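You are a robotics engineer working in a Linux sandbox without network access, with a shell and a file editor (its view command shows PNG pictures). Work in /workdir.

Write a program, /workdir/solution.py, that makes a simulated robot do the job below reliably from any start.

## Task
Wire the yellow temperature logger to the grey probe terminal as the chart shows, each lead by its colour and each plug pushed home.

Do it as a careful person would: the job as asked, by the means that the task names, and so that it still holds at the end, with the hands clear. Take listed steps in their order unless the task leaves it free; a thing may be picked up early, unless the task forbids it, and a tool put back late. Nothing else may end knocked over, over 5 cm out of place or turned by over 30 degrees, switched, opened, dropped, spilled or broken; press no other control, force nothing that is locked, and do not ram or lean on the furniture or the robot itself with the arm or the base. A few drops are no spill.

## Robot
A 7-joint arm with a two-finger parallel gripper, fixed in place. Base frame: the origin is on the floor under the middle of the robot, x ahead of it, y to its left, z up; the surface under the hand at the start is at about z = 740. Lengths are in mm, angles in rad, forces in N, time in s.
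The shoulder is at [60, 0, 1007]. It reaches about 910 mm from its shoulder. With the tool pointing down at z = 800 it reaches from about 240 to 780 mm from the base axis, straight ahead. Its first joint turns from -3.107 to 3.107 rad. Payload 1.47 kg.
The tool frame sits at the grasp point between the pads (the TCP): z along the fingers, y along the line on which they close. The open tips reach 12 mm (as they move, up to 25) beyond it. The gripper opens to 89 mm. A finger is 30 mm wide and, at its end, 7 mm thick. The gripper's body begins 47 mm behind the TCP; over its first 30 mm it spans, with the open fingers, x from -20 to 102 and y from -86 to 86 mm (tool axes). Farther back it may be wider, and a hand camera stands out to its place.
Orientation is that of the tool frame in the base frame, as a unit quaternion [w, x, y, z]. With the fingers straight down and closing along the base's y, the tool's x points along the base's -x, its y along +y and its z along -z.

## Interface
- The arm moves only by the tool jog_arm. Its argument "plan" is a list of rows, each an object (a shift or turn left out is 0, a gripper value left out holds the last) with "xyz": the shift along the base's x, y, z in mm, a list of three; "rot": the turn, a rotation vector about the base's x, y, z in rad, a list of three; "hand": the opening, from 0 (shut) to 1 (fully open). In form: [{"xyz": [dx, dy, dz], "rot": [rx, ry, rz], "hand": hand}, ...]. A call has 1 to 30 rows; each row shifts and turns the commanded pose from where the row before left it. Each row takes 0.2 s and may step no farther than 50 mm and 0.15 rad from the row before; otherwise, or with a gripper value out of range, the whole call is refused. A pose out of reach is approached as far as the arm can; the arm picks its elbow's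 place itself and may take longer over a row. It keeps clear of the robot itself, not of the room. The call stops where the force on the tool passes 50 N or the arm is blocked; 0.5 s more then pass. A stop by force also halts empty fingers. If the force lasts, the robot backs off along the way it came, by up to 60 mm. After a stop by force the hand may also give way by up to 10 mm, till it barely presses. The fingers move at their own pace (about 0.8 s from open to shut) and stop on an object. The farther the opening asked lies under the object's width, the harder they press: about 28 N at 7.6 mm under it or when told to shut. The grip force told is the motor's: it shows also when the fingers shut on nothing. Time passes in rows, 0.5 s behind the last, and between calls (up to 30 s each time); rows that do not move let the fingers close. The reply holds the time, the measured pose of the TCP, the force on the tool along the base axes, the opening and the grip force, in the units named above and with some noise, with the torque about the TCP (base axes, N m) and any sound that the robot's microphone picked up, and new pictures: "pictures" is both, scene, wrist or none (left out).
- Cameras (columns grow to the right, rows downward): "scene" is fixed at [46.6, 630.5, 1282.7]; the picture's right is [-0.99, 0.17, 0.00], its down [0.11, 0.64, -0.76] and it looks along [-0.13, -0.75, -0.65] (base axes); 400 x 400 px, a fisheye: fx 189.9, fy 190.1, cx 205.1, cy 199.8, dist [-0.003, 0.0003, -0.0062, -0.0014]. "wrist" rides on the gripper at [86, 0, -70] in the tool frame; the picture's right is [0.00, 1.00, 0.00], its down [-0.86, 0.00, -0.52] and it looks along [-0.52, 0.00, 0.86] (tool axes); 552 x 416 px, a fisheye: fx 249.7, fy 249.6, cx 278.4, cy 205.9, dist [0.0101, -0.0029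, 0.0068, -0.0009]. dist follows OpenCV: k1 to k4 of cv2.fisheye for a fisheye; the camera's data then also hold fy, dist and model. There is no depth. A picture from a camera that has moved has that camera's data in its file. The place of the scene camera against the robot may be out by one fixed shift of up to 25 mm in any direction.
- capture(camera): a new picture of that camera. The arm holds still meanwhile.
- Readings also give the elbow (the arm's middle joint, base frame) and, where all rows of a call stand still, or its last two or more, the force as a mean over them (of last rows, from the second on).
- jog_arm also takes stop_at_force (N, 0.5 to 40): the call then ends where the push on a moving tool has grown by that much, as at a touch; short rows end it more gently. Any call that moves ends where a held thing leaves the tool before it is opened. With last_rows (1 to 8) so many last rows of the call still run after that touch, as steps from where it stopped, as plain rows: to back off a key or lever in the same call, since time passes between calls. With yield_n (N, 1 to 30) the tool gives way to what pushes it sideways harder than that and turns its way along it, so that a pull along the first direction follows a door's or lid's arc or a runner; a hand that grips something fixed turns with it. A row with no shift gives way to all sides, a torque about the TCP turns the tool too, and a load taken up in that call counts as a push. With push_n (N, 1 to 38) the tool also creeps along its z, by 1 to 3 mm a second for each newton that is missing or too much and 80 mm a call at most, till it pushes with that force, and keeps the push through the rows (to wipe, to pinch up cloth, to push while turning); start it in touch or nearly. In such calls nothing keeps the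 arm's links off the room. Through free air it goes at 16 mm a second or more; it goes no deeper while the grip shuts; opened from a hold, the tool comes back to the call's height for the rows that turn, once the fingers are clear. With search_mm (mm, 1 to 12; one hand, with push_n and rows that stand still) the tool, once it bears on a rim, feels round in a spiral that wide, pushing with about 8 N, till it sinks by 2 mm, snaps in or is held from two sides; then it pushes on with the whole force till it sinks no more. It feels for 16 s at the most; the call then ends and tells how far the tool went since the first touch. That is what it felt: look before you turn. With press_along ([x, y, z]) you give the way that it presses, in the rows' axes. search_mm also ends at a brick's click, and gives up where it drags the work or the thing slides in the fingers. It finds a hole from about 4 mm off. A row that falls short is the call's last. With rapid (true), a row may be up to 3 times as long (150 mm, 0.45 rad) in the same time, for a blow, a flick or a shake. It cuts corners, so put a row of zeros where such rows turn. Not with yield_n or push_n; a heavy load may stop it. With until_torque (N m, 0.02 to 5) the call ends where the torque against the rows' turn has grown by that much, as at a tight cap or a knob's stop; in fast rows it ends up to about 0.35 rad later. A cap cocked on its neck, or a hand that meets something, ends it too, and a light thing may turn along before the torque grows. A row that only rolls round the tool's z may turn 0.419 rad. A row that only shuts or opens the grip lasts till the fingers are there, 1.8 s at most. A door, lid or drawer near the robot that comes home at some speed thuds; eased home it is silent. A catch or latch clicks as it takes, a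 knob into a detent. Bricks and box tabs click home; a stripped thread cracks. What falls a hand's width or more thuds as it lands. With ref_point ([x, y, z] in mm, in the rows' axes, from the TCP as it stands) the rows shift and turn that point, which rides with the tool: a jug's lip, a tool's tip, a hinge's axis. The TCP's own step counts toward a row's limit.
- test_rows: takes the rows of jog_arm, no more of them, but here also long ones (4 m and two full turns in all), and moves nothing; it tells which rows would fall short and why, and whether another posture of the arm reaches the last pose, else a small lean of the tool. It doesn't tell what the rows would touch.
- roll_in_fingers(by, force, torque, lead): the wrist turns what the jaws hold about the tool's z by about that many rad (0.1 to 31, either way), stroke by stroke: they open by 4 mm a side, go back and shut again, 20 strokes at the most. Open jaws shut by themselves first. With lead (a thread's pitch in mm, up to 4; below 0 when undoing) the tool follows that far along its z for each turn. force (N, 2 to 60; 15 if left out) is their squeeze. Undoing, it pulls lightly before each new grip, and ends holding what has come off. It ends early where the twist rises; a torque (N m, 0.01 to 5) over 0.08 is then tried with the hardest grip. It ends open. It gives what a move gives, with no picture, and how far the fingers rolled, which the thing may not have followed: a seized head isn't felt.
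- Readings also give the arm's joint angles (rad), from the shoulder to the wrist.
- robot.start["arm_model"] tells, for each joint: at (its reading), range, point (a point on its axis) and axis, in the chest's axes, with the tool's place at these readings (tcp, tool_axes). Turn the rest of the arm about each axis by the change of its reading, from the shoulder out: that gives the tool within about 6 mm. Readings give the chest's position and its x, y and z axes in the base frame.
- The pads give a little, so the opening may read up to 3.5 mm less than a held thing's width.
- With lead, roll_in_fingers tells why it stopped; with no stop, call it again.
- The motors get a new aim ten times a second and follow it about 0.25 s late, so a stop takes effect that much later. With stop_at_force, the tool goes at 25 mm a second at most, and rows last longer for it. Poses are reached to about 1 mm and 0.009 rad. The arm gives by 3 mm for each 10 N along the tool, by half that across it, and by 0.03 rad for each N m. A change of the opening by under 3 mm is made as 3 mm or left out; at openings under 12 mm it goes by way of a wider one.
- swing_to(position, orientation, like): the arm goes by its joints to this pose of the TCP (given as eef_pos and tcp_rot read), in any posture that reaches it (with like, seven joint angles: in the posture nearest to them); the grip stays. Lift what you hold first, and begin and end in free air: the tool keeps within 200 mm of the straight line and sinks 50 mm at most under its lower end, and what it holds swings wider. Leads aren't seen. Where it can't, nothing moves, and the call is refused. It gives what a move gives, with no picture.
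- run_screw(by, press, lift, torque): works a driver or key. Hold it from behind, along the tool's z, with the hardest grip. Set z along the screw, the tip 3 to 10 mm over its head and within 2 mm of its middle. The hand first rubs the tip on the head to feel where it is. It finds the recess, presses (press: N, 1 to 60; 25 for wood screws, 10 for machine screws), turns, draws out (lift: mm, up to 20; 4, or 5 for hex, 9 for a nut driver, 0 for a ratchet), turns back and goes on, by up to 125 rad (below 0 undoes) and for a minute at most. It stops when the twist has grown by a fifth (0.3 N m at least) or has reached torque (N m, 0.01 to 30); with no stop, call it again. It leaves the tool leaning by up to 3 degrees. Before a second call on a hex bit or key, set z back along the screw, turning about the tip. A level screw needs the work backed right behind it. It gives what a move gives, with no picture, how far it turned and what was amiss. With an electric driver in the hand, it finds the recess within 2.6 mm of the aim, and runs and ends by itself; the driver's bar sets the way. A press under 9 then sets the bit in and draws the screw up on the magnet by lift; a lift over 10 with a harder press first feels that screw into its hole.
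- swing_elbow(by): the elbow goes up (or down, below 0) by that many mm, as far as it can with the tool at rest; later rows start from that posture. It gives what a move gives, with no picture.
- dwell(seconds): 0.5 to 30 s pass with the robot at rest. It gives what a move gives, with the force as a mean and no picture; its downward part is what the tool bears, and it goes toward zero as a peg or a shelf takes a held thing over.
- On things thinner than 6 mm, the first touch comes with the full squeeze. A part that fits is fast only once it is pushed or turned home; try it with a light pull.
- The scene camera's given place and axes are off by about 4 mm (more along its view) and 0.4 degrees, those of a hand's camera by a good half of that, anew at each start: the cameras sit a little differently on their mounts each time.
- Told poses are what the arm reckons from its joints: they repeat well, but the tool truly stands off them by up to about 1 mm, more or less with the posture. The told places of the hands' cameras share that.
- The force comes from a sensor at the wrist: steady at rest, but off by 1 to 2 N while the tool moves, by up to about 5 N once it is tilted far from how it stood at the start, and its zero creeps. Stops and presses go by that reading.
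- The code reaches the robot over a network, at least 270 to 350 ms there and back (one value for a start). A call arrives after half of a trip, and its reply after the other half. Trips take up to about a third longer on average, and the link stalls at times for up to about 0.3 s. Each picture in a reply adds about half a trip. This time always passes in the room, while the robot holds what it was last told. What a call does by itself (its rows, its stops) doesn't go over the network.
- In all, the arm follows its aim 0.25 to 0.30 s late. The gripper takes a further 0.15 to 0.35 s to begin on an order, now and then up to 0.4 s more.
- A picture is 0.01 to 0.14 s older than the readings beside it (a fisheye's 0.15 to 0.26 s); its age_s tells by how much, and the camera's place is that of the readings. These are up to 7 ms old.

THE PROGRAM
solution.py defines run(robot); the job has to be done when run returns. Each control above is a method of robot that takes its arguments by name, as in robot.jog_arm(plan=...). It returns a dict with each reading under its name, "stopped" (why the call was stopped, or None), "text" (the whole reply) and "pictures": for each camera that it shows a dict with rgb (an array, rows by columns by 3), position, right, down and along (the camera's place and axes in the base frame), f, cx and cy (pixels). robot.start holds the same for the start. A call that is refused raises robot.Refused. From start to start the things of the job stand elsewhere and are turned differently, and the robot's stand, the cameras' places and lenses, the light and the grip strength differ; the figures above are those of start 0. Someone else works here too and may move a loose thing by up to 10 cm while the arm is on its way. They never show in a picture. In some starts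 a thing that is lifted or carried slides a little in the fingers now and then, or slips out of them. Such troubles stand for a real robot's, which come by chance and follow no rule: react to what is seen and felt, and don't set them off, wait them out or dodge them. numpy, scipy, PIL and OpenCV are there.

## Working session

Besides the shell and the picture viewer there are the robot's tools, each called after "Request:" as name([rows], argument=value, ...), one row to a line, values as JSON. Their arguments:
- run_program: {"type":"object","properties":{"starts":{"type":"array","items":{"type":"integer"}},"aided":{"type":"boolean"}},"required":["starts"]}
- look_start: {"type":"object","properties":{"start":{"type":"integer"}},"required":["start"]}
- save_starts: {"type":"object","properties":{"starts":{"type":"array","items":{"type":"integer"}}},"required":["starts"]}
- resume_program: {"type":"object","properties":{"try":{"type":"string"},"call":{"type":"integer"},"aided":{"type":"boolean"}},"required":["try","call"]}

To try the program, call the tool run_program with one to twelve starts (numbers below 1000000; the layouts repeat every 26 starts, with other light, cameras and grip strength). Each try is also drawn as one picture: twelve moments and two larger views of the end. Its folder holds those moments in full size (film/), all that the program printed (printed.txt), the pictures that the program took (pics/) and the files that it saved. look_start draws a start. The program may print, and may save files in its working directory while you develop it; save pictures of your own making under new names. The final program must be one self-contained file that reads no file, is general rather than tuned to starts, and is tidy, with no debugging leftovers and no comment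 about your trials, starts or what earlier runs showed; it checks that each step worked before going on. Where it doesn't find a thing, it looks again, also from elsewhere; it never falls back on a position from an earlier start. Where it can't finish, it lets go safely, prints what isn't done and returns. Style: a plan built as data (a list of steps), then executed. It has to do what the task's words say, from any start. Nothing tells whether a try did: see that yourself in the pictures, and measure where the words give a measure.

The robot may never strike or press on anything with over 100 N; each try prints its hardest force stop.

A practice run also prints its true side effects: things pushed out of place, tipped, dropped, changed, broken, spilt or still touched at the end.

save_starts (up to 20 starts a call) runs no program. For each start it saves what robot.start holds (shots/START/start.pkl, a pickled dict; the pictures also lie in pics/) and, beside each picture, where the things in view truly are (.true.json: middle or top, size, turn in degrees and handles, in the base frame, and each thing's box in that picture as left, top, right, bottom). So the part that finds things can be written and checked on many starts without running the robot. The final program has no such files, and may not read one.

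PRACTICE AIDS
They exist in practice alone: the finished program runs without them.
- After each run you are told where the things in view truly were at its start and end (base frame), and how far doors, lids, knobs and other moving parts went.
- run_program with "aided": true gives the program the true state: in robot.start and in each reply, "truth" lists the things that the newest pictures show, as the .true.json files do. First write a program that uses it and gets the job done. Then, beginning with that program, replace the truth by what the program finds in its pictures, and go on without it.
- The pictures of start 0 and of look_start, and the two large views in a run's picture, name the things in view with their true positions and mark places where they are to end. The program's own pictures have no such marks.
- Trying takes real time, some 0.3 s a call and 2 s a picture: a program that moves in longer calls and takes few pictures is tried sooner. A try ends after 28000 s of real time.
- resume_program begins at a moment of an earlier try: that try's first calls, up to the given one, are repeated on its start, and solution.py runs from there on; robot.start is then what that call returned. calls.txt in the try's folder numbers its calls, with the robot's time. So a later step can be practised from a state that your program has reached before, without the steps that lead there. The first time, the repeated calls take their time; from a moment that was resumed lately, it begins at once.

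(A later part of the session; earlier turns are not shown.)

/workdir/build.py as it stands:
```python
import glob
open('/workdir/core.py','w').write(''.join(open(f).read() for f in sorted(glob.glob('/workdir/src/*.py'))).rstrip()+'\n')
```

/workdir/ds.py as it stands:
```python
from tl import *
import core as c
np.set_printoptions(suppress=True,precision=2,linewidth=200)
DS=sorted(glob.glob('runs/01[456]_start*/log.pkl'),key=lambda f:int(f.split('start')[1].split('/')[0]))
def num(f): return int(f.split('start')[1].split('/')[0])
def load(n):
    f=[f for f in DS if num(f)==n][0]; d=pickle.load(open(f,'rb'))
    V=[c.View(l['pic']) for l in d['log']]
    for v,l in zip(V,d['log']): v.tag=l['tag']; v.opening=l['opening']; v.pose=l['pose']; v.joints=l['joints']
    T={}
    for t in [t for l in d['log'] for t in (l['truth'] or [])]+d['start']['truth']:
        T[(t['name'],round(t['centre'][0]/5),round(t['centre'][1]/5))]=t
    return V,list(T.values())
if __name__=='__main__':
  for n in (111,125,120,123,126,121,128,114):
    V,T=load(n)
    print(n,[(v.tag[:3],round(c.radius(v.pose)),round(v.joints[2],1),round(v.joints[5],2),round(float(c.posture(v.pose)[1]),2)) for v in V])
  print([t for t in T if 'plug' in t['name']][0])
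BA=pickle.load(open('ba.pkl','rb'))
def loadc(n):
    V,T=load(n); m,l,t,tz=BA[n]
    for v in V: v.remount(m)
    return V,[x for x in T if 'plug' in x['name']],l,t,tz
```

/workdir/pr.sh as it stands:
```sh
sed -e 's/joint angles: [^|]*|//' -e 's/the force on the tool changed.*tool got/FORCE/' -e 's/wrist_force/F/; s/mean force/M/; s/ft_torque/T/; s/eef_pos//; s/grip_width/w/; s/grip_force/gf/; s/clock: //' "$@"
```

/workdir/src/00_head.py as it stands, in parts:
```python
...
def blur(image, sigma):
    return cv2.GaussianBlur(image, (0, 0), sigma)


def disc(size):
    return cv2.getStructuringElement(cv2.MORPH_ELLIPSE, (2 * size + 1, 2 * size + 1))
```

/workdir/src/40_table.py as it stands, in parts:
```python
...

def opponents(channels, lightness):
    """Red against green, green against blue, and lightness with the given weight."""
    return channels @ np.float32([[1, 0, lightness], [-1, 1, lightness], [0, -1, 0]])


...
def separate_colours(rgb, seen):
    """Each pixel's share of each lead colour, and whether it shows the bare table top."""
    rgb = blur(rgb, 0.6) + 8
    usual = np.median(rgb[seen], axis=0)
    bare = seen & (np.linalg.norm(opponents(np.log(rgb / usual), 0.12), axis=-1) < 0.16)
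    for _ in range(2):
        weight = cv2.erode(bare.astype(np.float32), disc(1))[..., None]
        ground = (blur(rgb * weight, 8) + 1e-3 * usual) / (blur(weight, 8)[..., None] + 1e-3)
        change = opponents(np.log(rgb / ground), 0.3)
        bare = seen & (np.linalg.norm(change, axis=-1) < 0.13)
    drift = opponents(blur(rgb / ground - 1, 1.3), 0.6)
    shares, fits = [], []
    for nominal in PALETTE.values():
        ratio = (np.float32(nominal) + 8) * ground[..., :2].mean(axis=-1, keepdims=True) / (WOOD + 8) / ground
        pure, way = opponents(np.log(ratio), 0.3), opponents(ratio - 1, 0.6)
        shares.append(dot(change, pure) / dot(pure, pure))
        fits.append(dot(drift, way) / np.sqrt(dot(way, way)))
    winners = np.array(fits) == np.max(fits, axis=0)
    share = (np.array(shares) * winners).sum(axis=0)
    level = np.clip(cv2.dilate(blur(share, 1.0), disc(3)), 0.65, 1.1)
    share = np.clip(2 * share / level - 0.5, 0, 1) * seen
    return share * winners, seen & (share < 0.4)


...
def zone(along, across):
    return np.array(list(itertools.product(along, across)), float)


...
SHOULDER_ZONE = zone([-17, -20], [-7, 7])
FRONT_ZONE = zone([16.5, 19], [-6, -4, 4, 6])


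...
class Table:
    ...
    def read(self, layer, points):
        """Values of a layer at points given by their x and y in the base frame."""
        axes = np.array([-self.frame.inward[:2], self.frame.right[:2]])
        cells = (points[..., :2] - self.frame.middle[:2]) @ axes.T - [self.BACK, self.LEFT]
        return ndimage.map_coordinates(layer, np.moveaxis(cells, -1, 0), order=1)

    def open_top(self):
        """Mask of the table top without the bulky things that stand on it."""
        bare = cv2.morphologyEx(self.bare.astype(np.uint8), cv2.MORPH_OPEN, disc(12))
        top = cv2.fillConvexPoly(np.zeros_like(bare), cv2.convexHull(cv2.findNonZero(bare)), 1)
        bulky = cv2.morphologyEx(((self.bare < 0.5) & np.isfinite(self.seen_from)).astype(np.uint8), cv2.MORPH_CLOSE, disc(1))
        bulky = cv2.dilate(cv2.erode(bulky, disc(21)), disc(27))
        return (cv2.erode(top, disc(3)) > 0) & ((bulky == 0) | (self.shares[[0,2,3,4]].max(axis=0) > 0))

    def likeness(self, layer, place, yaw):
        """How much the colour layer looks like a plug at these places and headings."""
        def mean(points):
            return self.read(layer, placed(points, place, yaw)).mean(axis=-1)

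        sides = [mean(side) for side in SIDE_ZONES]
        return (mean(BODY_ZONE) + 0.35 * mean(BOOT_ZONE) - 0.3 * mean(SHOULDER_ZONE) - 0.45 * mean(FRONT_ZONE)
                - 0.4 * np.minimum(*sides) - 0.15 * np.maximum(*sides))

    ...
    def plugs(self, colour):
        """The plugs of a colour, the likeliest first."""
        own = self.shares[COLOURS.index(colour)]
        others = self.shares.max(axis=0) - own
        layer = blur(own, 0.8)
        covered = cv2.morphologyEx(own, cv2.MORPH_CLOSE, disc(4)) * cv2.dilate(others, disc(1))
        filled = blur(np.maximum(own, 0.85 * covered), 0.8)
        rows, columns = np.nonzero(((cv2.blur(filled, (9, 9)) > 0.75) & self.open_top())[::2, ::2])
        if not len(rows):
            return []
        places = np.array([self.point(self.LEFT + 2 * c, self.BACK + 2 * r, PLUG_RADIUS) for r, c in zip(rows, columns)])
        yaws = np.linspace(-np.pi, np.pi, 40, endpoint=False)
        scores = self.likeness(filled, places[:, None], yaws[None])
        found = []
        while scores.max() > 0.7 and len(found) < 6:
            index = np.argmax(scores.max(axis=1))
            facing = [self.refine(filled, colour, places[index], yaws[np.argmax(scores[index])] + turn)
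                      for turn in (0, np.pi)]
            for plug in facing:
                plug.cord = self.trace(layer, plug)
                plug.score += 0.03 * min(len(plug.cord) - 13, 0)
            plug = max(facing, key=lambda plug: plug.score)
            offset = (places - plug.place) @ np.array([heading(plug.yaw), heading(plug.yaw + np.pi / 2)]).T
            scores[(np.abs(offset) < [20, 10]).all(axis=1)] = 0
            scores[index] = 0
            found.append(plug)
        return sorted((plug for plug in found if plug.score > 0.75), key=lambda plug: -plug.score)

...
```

View /workdir/v/a.png

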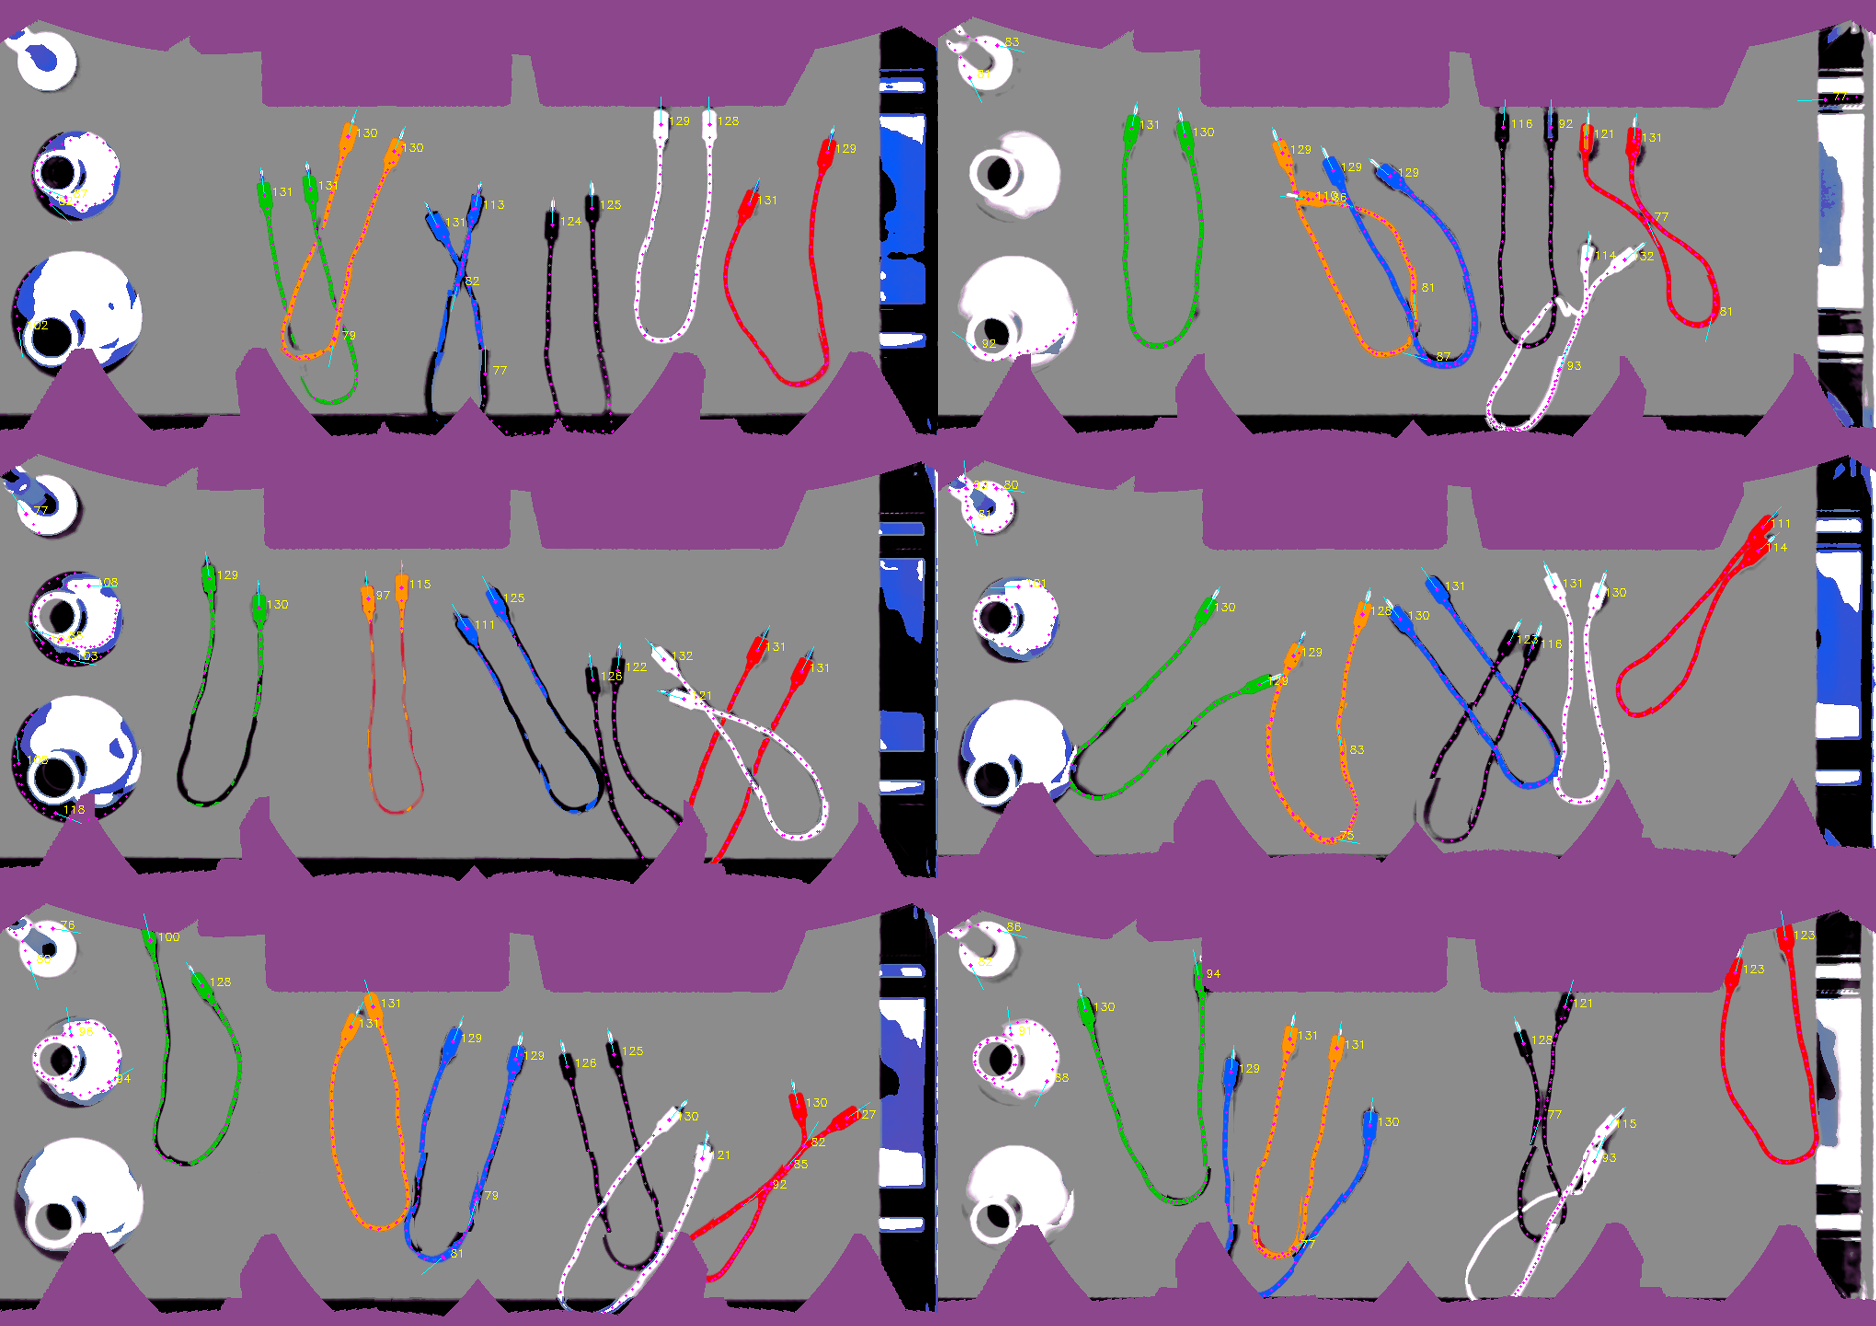

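```bash
cd /workdir; python3 - <<'EOF'
s=open('src/40_table.py').read()
a=s.index("        bulky = cv2.morphologyEx("); b=s.index("    def likeness")
s=s[:a]+'''        crowded = cv2.blur(((self.bare < 0.5) & np.isfinite(self.seen_from)).astype(np.float32), (45, 45)) > 0.7
        return (cv2.erode(top, disc(3)) > 0) & (cv2.dilate(crowded * top, disc(30)) == 0)

'''+s[b:]
s=s.replace("drift = opponents(blur(rgb / ground - 1, 1.3), 0.6)","drift = opponents(blur(rgb / ground - 1, 1.0), 0.5)")
s=s.replace("opponents(ratio - 1, 0.6)","opponents(SHADED * ratio - 1, 0.5)")
s=s.replace("def opponents(","SHADED = 0.82\n\n\ndef opponents(")
s=s.replace("FRONT_ZONE = zone([16.5, 19], [-6, -4, 4, 6])","FRONT_ZONE = zone([16.5, 19], [-6, -4, 4, 6])\nBEYOND_ZONE = zone([31, 36, 41], [-2, 2])")
s=s.replace("- 0.4 * np.minimum(*sides) - 0.15 * np.maximum(*sides))","- 0.15 * mean(BEYOND_ZONE) - 0.4 * np.minimum(*sides) - 0.15 * np.maximum(*sides))")
s=s.replace("layer = blur(own, 0.8)","layer = blur(own + 0.55 * others, 0.8)")
s=s.replace("plug.score > 0.75","plug.score > 0.85")
open('src/40_table.py','w').write(s)
EOF
python3 build.py; python3 t7.py; python3 t7.py 110 122 >/dev/null; for r in 008 009 010; do echo == $r; sed -n '1,60p' runs/${r}_start5/solution.py; bash pr.sh runs/${r}_start5/printed.txt | cut -c1-330 | tail -12; done
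```

```text
104 0.9 0.8  blue:[1.28, 1.24, 0.96, 0.91] white:[1.29, 1.26, 1.07, 0.87, 0.87] orange:[1.25, 1.24, 0.97, 0.88]
105 0.9 0.8  blue:[1.31, 1.31, 1.01, 0.88] white:[1.31, 1.31, 0.91, 0.88, 0.88] green:[1.3] orange:[1.32, 1.31, 0.95] MISS green [-190.  -75.]
106 0.9 0.8  white:[1.31, 1.3, 0.91] BAD red [ 5.5  2.   0.8  1.1 53. ]
107 0.9 0.8  white:[1.15, 1.1, 0.88] black:[1.3, 1.29, 0.92]
108 0.9 0.8  blue:[1.3, 1.3, 0.86] white:[1.29, 1.08, 0.88, 0.86, 0.85]
109 0.9 0.8  blue:[1.31, 1.29, 0.91]
110 0.9 0.7  BAD blue [  5.7   0.9 179.    1.3  40. ] BAD blue [   3.9   -0.2 -177.8    1.2   17. ]
111 0.9 0.8  blue:[1.3, 1.29, 0.87] white:[1.3, 1.21, 0.86] red:[1.3, 1.28, 0.93] BAD green [-5.3 -0.3  0.2  1.1 53. ]
112 0.9 0.8 
113 0.9 0.7  red:[1.32] MISS red [521.  17.]
114 0.9 0.7  blue:[1.29, 1.29, 0.92] white:[1.32, 1.31, 0.88]
115 0.9 0.9  blue:[1.3, 1.29, 0.95] white:[1.32, 1.14, 0.87] red:[1.19, 0.96] black:[1.03] MISS black [245.  31.]
116 0.9 0.8  white:[1.29, 1.22, 0.86, 0.85] orange:[1.33, 1.01, 0.87] BAD orange [-2.8  1.8 12.6  1.  53. ]
117 0.9 0.8  blue:[1.3, 1.3, 0.92] white:[1.29, 1.26, 0.88]
118 0.9 0.8  blue:[1.28, 1.23, 0.88] white:[1.26, 1.08, 1.0, 0.91] green:[1.3, 1.27, 0.87] red:[1.25] orange:[1.3, 1.29, 0.94] MISS red [513.  14.]
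119 0.9 0.7  green:[1.04] red:[1.31, 1.3, 0.85] MISS green [-199.  -63.] MISS green [-151.  -50.]
120 0.8 0.8  white:[1.29, 1.22, 0.87] red:[1.26, 1.11, 1.04] orange:[1.1, 1.0]
121 0.9 0.7  blue:[1.29, 1.29, 0.87, 0.86, 0.86] white:[1.32, 1.16, 0.89] red:[1.29, 1.2, 0.91] black:[1.14]
122 0.8 0.7  white:[1.32, 1.2, 0.86] black:[1.26, 1.23, 0.87]
123 0.9 0.8  white:[1.15, 0.87, 0.86] green:[1.3, 0.99] MISS white [293. 192.]
124 0.8 0.7  blue:[1.31, 1.31, 0.93, 0.88] black:[1.25, 1.21, 1.1, 0.86]
125 0.9 0.7  white:[1.31, 1.27, 0.99] green:[1.03] MISS green [-185. -117.] MISS green [-200.  -81.]
126 0.9 0.7  black:[1.26, 1.19, 0.89]
127 0.9 0.7  black:[1.28, 1.25, 0.93]
128 0.9 0.8  white:[1.31, 1.31, 0.9, 0.89, 0.88, 0.86]
129 0.9 0.7 
290 [ 1.07  0.04  0.25  1.27 47.66] [1.41 0.98 1.4  0.06 8.29] [-2.82 -2.48 -6.61  0.96  7.  ] [ 4.36  2.66  8.12  1.33 53.  ]
== 008
import sys; sys.path.insert(0,'/workdir')
from ex import *
def run(robot):
    x=X(robot)
    R0=tool(np.radians(-2.4),.3)
    x.R=tool(np.radians(-2.9),.3); x.p=np.array([555.84,95.36,807.4])
    d=np.array([1,-.04,0]); 
    c=np.array([556,97.6,810.8])
    def tr():
        x.last=robot.capture(camera='wrist')
        print('   TRUTH',[(t['centre'],t['yaw'],t['tilt']) for t in x.last.get('truth',[]) if t['name']=='white plug'])
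    x.go(c+[0,2,-2],R0); x.go(x.p+2*d)
    ref=np.array([40,0,-23.])
    r=x.go(push_n=9,search_mm=5,press_along=list(d),ref_point=list(ref),tag='B'); tr()
    x.R=R_of(r)
    x.go(tag='still')
    x.go(hand=.25,still=3,tag='open'); tr()
    x.go(c+[-20,0.8,-4],R0,step=10); tr()
    x.go(hand=9/89,still=5,tag='fork'); tr()
    r=x.go(x.p+45*d,step=1.5,stop_at_force=38,tag='push'); tr()
    print(r.keys())
    x.go(x.p-10*d); x.go(hand=.25,still=3); x.go(x.p+[-20,0,40],tool(0,.8)); tr()
   TRUTH [([580.0, 96.0, 788.0], -92.0, 91), ([513.0, -78.0, 752.0], -92.0, 89)]
##  real 0.9 52.1 | : [535.5, 98.1, 806.5] | F: [0.2, 0.1, 0.1] | M: [0.05, 0.04, 0.21] | T: [-0.02, 0.04, -0.01] | w: 22.4 | gf: 0.0 |  rot err [ 0.2  -0.11  0.18] cmd [536.   98.4 806.8]
   TRUTH [([580.0, 96.0, 788.0], -92.0, 91), ([513.0, -78.0, 752.0], -92.0, 89)]
## fork real 1.1 55.2 | : [535.6, 98.1, 806.4] | F: [0.2, 0.2, 0.2] | M: [0.09, 0.01, 0.12] | T: [-0.03, 0.06, -0.01] | w: 8.8 | gf: 0.1 |  rot err [ 0.2  -0.11  0.18] cmd [536.   98.4 806.8]
   TRUTH [([580.0, 96.0, 788.0], -92.0, 92), ([513.0, -78.0, 752.0], -92.0, 89)]
## push real 4.5 60.1 | : [544.3, 98.3, 804.3] | F: [-4.1, -0.2, 0.8] | T: [0.04, -0.01, 0.01] | w: 8.8 | gf: 0.2 |  stopped in row 17: FORCE | rot err [0.31 4.92 0.17] cmd [581.   96.6 806.8]
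   TRUTH [([580.0, 96.0, 787.0], -92.0, 93), ([513.0, -78.0, 752.0], -92.0, 89)]
dict_keys(['stopped', 'text', 'clock', '', 'tcp_rot', 'F', 'T', 'w', 'gf', 'joint angles', 'elbow', "joints allow a turn about the tool's z of", 'chest position', 'chest axes', 'stopped in row 17', 'truth', 'pictures'])
##  real 1.4 62.2 | : [534.6, 98.6, 804.9] | F: [0.0, -0.4, -0.1] | M: [-0.2, -0.3, -0.19] | T: [0.05, 0.0, 0.02] | w: 8.8 | gf: 0.0 |  rot err [0.49 4.1  0.2 ] cmd [534.3  98.7 804.3]
##  real 0.9 64.4 | : [534.6, 98.7, 804.8] | F: [0.0, -0.3, -0.1] | M: [0.05, -0.46, -0.19] | T: [0.04, 0.0, 0.01] | w: 21.6 | gf: 0.0 |  rot err [0.49 4.1  0.2 ] cmd [534.3  98.7 804.3]
##  real 0.9 66.7 | : [515.3, 98.8, 845.4] | F: [-0.5, -0.6, -0.3] | M: [-0.24, -0.72, -0.2] | T: [0.05, -0.06, 0.07] | w: 21.6 | gf: 0.1 |  rot err [-0.08  3.75  0.18] cmd [514.3  98.7 844.3]
   TRUTH [([580.0, 96.0, 787.0], -92.0, 92), ([513.0, -78.0, 752.0], -92.0, 89)]
== 009
import sys; sys.path.insert(0,'/workdir')
from ex import *
def run(robot):
    x=X(robot)
    d=np.array([1,-.04,0]); 
    def tr():
        x.last=robot.capture(camera='wrist')
        print('   TRUTH',[(t['centre'],t['yaw'],t['tilt']) for t in x.last.get('truth',[]) if t['name']=='white plug'])
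    for f in (12,15,18,21,24,27):
        r=x.go(push_n=f,search_mm=1,press_along=list(d),ref_point=[35,0,-22],tag='V1 %d'%f); tr()
        x.R=R_of(r)
        if 'heard' in r: break
## V1 12 real 29.5 64.8 | : [569.9, 97.3, 810.0] | F: [-7.1, -0.4, -0.8] | M: [-7.89, 0.19, -0.19] | T: [-0.01, 0.22, -0.02] | w: 14.4 | gf: 28.1 |  the tool went since the first touch: [1.8, 0.0, 0.1] | rot err [0.23 1.61 0.03] cmd [567.7  97.3 810. ]
   TRUTH [([582.0, 96.0, 788.0], -93.0, 91), ([513.0, -78.0, 752.0], -92.0, 89)]
## V1 15 real 27.9 82.5 | : [570.4, 97.2, 810.2] | F: [-8.1, -0.8, -0.8] | M: [-8.04, 0.16, -0.54] | T: [0.04, 0.2, -0.01] | w: 14.4 | gf: 27.9 |  the tool went since the first touch: [0.7, -0.1, 0.0] | rot err [ 0.17 -0.2   0.23] cmd [569.9  97.3 810. ]
   TRUTH [([583.0, 96.0, 788.0], -93.0, 91), ([513.0, -78.0, 752.0], -92.0, 89)]
## V1 18 real 32.4 100.2 | : [571.5, 97.5, 810.2] | F: [-8.2, 1.1, -0.9] | M: [-8.01, 0.66, -0.34] | T: [0.02, 0.2, 0.03] | w: 14.8 | gf: 27.8 |  the tool went since the first touch: [1.1, 0.1, 0.1] | rot err [ 0.06  0.2  -0.4 ] cmd [570.4  97.2 810.2]
   TRUTH [([583.0, 96.0, 788.0], -93.0, 91), ([513.0, -78.0, 752.0], -92.0, 90)]
## V1 21 real 31.7 117.9 | : [572.8, 97.5, 810.4] | F: [-8.2, -0.1, -0.8] | M: [-7.97, 0.15, -0.67] | T: [0.02, 0.21, 0.0] | w: 14.8 | gf: 27.7 |  the tool went since the first touch: [1.3, 0.0, 0.1] | rot err [-0.03  0.    0.2 ] cmd [571.5  97.5 810.2]
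   TRUTH [([585.0, 96.0, 788.0], -93.0, 91), ([513.0, -78.0, 752.0], -92.0, 90)]
## V1 24 real 11.3 125.7 | : [574.0, 97.2, 809.7] | F: [2.2, 0.0, -0.4] | M: [-8.65, -0.16, -0.97] | T: [-0.01, 0.03, 0.02] | w: 14.8 | gf: 28.0 |  the tool went since the first touch: [1.0, -0.5, -0.6] | heard: snap | stopped in row 3: it sank and bears again, or is held from two sides; the commanded pose is now the measured on
   TRUTH [([586.0, 96.0, 788.0], -93.0, 92), ([513.0, -78.0, 752.0], -92.0, 90)]
== 010
import sys; sys.path.insert(0,'/workdir')
from ex import *
def run(robot):
    x=X(robot)
    d=np.array([1,-.04,0]); 
    def tr():
        x.last=robot.capture(camera='wrist')
        print('   TRUTH',[(t['centre'],t['yaw'],t['tilt']) for t in x.last.get('truth',[]) if t['name']=='white plug'])
    x.go(hand=.25,still=3,tag='open')
    x.go([544,98.0,800],tool(np.radians(-2.4),.04),step=10); tr()
    x.go(hand=9/89,still=5,tag='fork')
    for f in (8,12,16,20,24,28,32,36):
        r=x.go(push_n=f,yield_n=1,press_along=list(d),ref_point=[15,0,-12],still=6,tag='V2 %d'%f); tr()
        x.R=R_of(r)
        if 'heard' in r: break
   TRUTH [([580.0, 96.0, 788.0], -92.0, 91), ([513.0, -78.0, 752.0], -92.0, 89)]
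## fork real 1.7 54.6 | : [543.6, 97.8, 800.5] | F: [0.1, -0.4, 0.3] | M: [0.1, -0.26, 0.34] | T: [0.06, 0.01, 0.0] | w: 8.8 | gf: 0.1 |  rot err [ 0.08 -0.2  -0.01] cmd [544.  98. 800.]
## V2 8 real 2.8 56.9 | : [549.0, 97.9, 799.6] | F: [-7.3, 1.4, 0.8] | M: [-5.07, 1.04, 0.46] | T: [0.01, 0.05, 0.04] | w: 8.8 | gf: 0.1 |  rot err [0.29 0.59 0.19] cmd [544.  98. 800.]
   TRUTH [([580.0, 96.0, 787.0], -92.0, 93), ([513.0, -78.0, 752.0], -92.0, 89)]
## V2 12 real 2.5 59.7 | : [549.1, 98.0, 799.6] | F: [-12.1, 0.6, 1.3] | M: [-11.54, 0.58, 1.11] | T: [0.04, 0.11, 0.02] | w: 8.8 | gf: 0.8 |  rot err [ 0.02  0.6  -0.2 ] cmd [549.   97.9 799.6]
   TRUTH [([580.0, 96.0, 787.0], -92.0, 93), ([513.0, -78.0, 752.0], -92.0, 89)]
## V2 16 real 2.9 62.6 | : [550.3, 98.4, 800.0] | F: [-14.9, 0.4, 0.6] | M: [-14.72, 0.42, 1.14] | T: [0.03, 0.13, 0.01] | w: 8.8 | gf: 0.2 |  rot err [0.01 0.4  0.  ] cmd [549.1  98.  799.6]
   TRUTH [([581.0, 96.0, 787.0], -92.0, 92), ([513.0, -78.0, 752.0], -92.0, 89)]
## V2 20 real 2.7 65.5 | : [551.1, 98.6, 800.0] | F: [-19.5, 1.0, 1.2] | M: [-18.83, 0.56, 0.95] | T: [0.05, 0.21, 0.0] | w: 8.8 | gf: 0.5 |  rot err [0.01 0.4  0.  ] cmd [550.3  98.4 800. ]
   TRUTH [([582.0, 96.0, 787.0], -93.0, 92), ([513.0, -78.0, 752.0], -92.0, 89)]
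## V2 24 real 3.1 68.4 | : [554.7, 98.1, 800.9] | F: [-16.9, 0.2, -0.2] | M: [-20.82, 0.38, 0.86] | T: [0.07, 0.19, 0.0] | w: 8.8 | gf: 0.1 |  heard: snap | rot err [-0.61 -0.39 -0.01] cmd [551.1  98.6 800. ]
   TRUTH [([586.0, 96.0, 788.0], -92.0, 91), ([513.0, -78.0, 752.0], -92.0, 90)]
```

View /workdir/v/a.png

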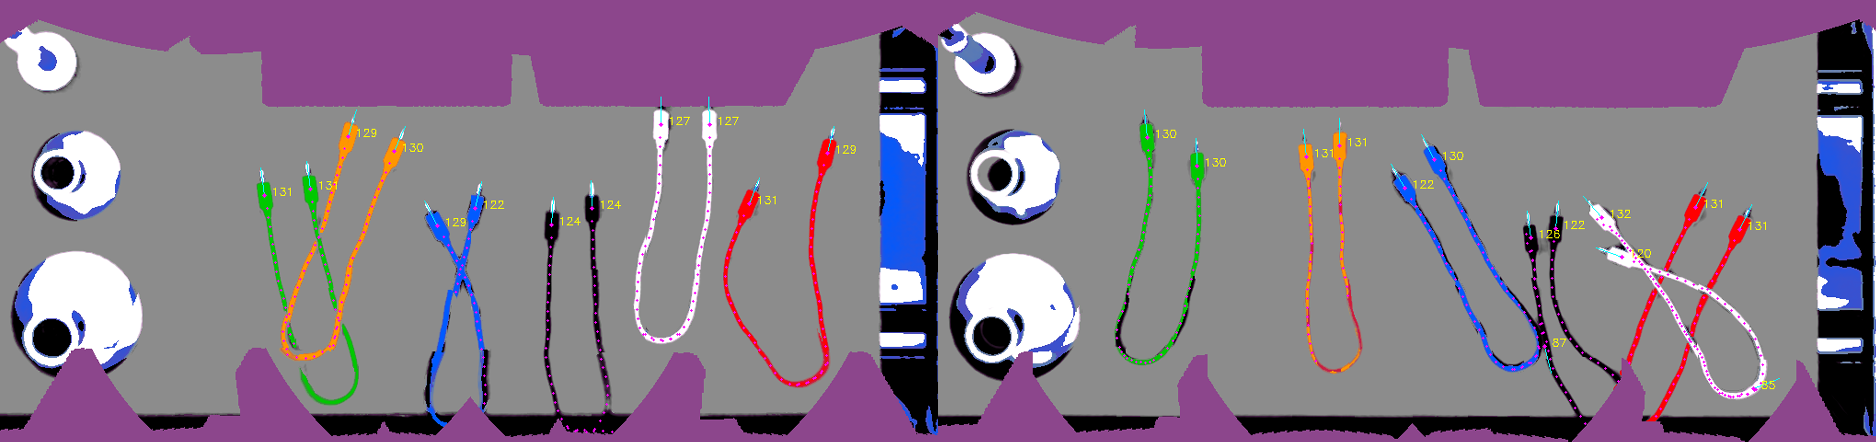

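```bash
cd /workdir && ls && wc -l src/*.py && cat build.py && cat src/00_head.py src/10_view.py
```

```text
__pycache__
ba.pkl
build.py
core.py
dbg.py
ds.py
ex.py
mont.py
pics
pr.sh
runs
shots
solution.py
src
start0
t1.py
t2.py
t3.py
t4.py
t5.py
t6.py
t7.py
tl.py
v
v1.py
v2.py
   62 src/00_head.py
   74 src/10_view.py
  136 src/20_boxes.py
   97 src/30_arm.py
  180 src/40_table.py
  549 total
import glob
open('/workdir/core.py','w').write(''.join(open(f).read() for f in sorted(glob.glob('/workdir/src/*.py'))).rstrip()+'\n')
"""Wire the temperature logger to the probe terminal as the chart shows.

Lengths are in mm, angles in rad. A pose is [x, y, z, yaw, pitch, roll]: yaw is the heading of the
hand's camera side, pitch leans the fingers toward that side, roll leans them to the left of it.
"""
import itertools
from dataclasses import dataclass, field

import cv2
import numpy as np
from scipy import ndimage
from scipy.optimize import least_squares, linear_sum_assignment
from scipy.spatial.distance import cdist
from scipy.spatial.transform import Rotation

UP = np.array([0.0, 0.0, 1.0])
SHOULDER = np.array([60.0, 0.0, 1007.0])
FULL_OPENING = 89.0
FINGER_TIP, FINGER_HALF_WIDTH, FINGER_THICKNESS = 24.5, 15.0, 7.0
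ROUGH_TABLE_Z = 740.0

# Nominal sizes of the parts; the true ones differ by a few percent.
SOCKET_PITCH = 40.0
SOCKET_HEIGHT = 45.0
BOX_HEIGHT, BOX_DEPTH, BOX_END = 94.0, 78.0, 30.0
PLUG_RADIUS, PLUG_BODY, PIN, BOOT = 7.25, 28.0, 13.5, 9.5
CORD_RADIUS = 2.3

# The named colours, as they look beside a wooden top whose red and green average WOOD.
PALETTE = {"blue": (75, 108, 175), "white": (220, 215, 210), "green": (82, 155, 92),
           "red": (185, 68, 62), "orange": (225, 125, 55), "black": (66, 64, 64)}
WOOD = 132.0
COLOURS = list(PALETTE)


class Trouble(Exception):
    """A step did not work."""


def heading(yaw):
    return np.array([np.cos(yaw), np.sin(yaw), 0.0])


def wrap(angle):
    return (angle + np.pi) % (2 * np.pi) - np.pi


def bearing(point):
    return np.arctan2(point[1] - SHOULDER[1], point[0] - SHOULDER[0])


def radius(point):
    return np.hypot(point[0] - SHOULDER[0], point[1] - SHOULDER[1])


def blur(image, sigma):
    return cv2.GaussianBlur(image, (0, 0), sigma)


def disc(size):
    return cv2.getStructuringElement(cv2.MORPH_ELLIPSE, (2 * size + 1, 2 * size + 1))


# ---------------------------------------------------------------- camera

class View:
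    """A fisheye picture with its geometry. `mount` corrects the told pose (shift, turn)."""

    def __init__(self, picture, mount=np.zeros(6)):
        self.picture = picture
        self.rgb = np.asarray(picture["rgb"], np.float32)
        self.focal = np.array([picture["f"], picture.get("fy", picture["f"])])
        self.centre = np.array([picture["cx"], picture["cy"]])
        self.dist = np.asarray(picture.get("dist", np.zeros(4)), float)
        u, _, vt = np.linalg.svd(np.array([picture["right"], picture["down"], picture["along"]], float))
        self.told_axes = u @ vt
        self.remount(mount)

    def remount(self, mount):
        self.position = np.asarray(self.picture["position"], float) + mount[:3] @ self.told_axes
        self.axes = Rotation.from_rotvec(mount[3:]).as_matrix() @ self.told_axes

    def _stretch(self, angle):
        a, k = angle * angle, self.dist
        return 1 + a * (k[0] + a * (k[1] + a * (k[2] + a * k[3])))

    def project(self, points):
        q = (np.asarray(points, float) - self.position) @ self.axes.T
        off_axis = np.hypot(q[..., 0], q[..., 1]) + 1e-9
        angle = np.minimum(np.arctan2(off_axis, q[..., 2]), 1.5)
        return self.centre + self.focal * q[..., :2] * (angle * self._stretch(angle) / off_axis)[..., None]

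    def ray(self, pixel):
        flat = (np.asarray(pixel, float) - self.centre) / self.focal
        length = angle = np.linalg.norm(flat) + 1e-9
        for _ in range(6):
            angle = length / self._stretch(angle)
        return np.append(np.sin(angle) * flat / length, np.cos(angle)) @ self.axes

    def at_height(self, pixel, z):
        ray = self.ray(pixel)
        return self.position + ray * (z - self.position[2]) / min(ray[2], -1e-3)

    def sample(self, points, image=None):
        pixels = self.project(points).astype(np.float32)
        return cv2.remap(self.rgb if image is None else image, pixels[..., 0], pixels[..., 1], cv2.INTER_LINEAR)

    def unhidden(self, solids):
        """Mask of the pixels inside the lens circle that show none of the convex solids."""
        mask = np.zeros(self.rgb.shape[:2], np.uint8)
        cv2.circle(mask, self.centre.round().astype(int), int(1.05 * self.focal[0]), 1, -1)
        for points in solids:
            cv2.fillConvexPoly(mask, cv2.convexHull(self.project(points).round().astype(np.int32)), 0)
        return cv2.erode(mask, disc(2)).astype(np.float32)


def block(low, high, count=4):
    """Points that fill a box."""
    return np.array(list(itertools.product(*np.linspace(low, high, count).T)))


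def grid(origin, along, down, columns, rows):
    """Points origin + column * along + row * down, as an array rows x columns x 3."""
    return origin + np.asarray(columns)[None, :, None] * along + np.asarray(rows)[:, None, None] * down


def peak(scores):
    """Sub-pixel (column, row) and height of the highest score."""
    row, column = np.unravel_index(np.argmax(scores), scores.shape)
    place = []
    for line, i in ((scores[row], column), (scores[:, column], row)):
        if 0 < i < len(line) - 1:
            i = i + 0.5 * (line[i - 1] - line[i + 1]) / min(line[i - 1] - 2 * line[i] + line[i + 1], -1e-9)
        place.append(i)
    return np.array(place, float), float(scores[row, column])
```

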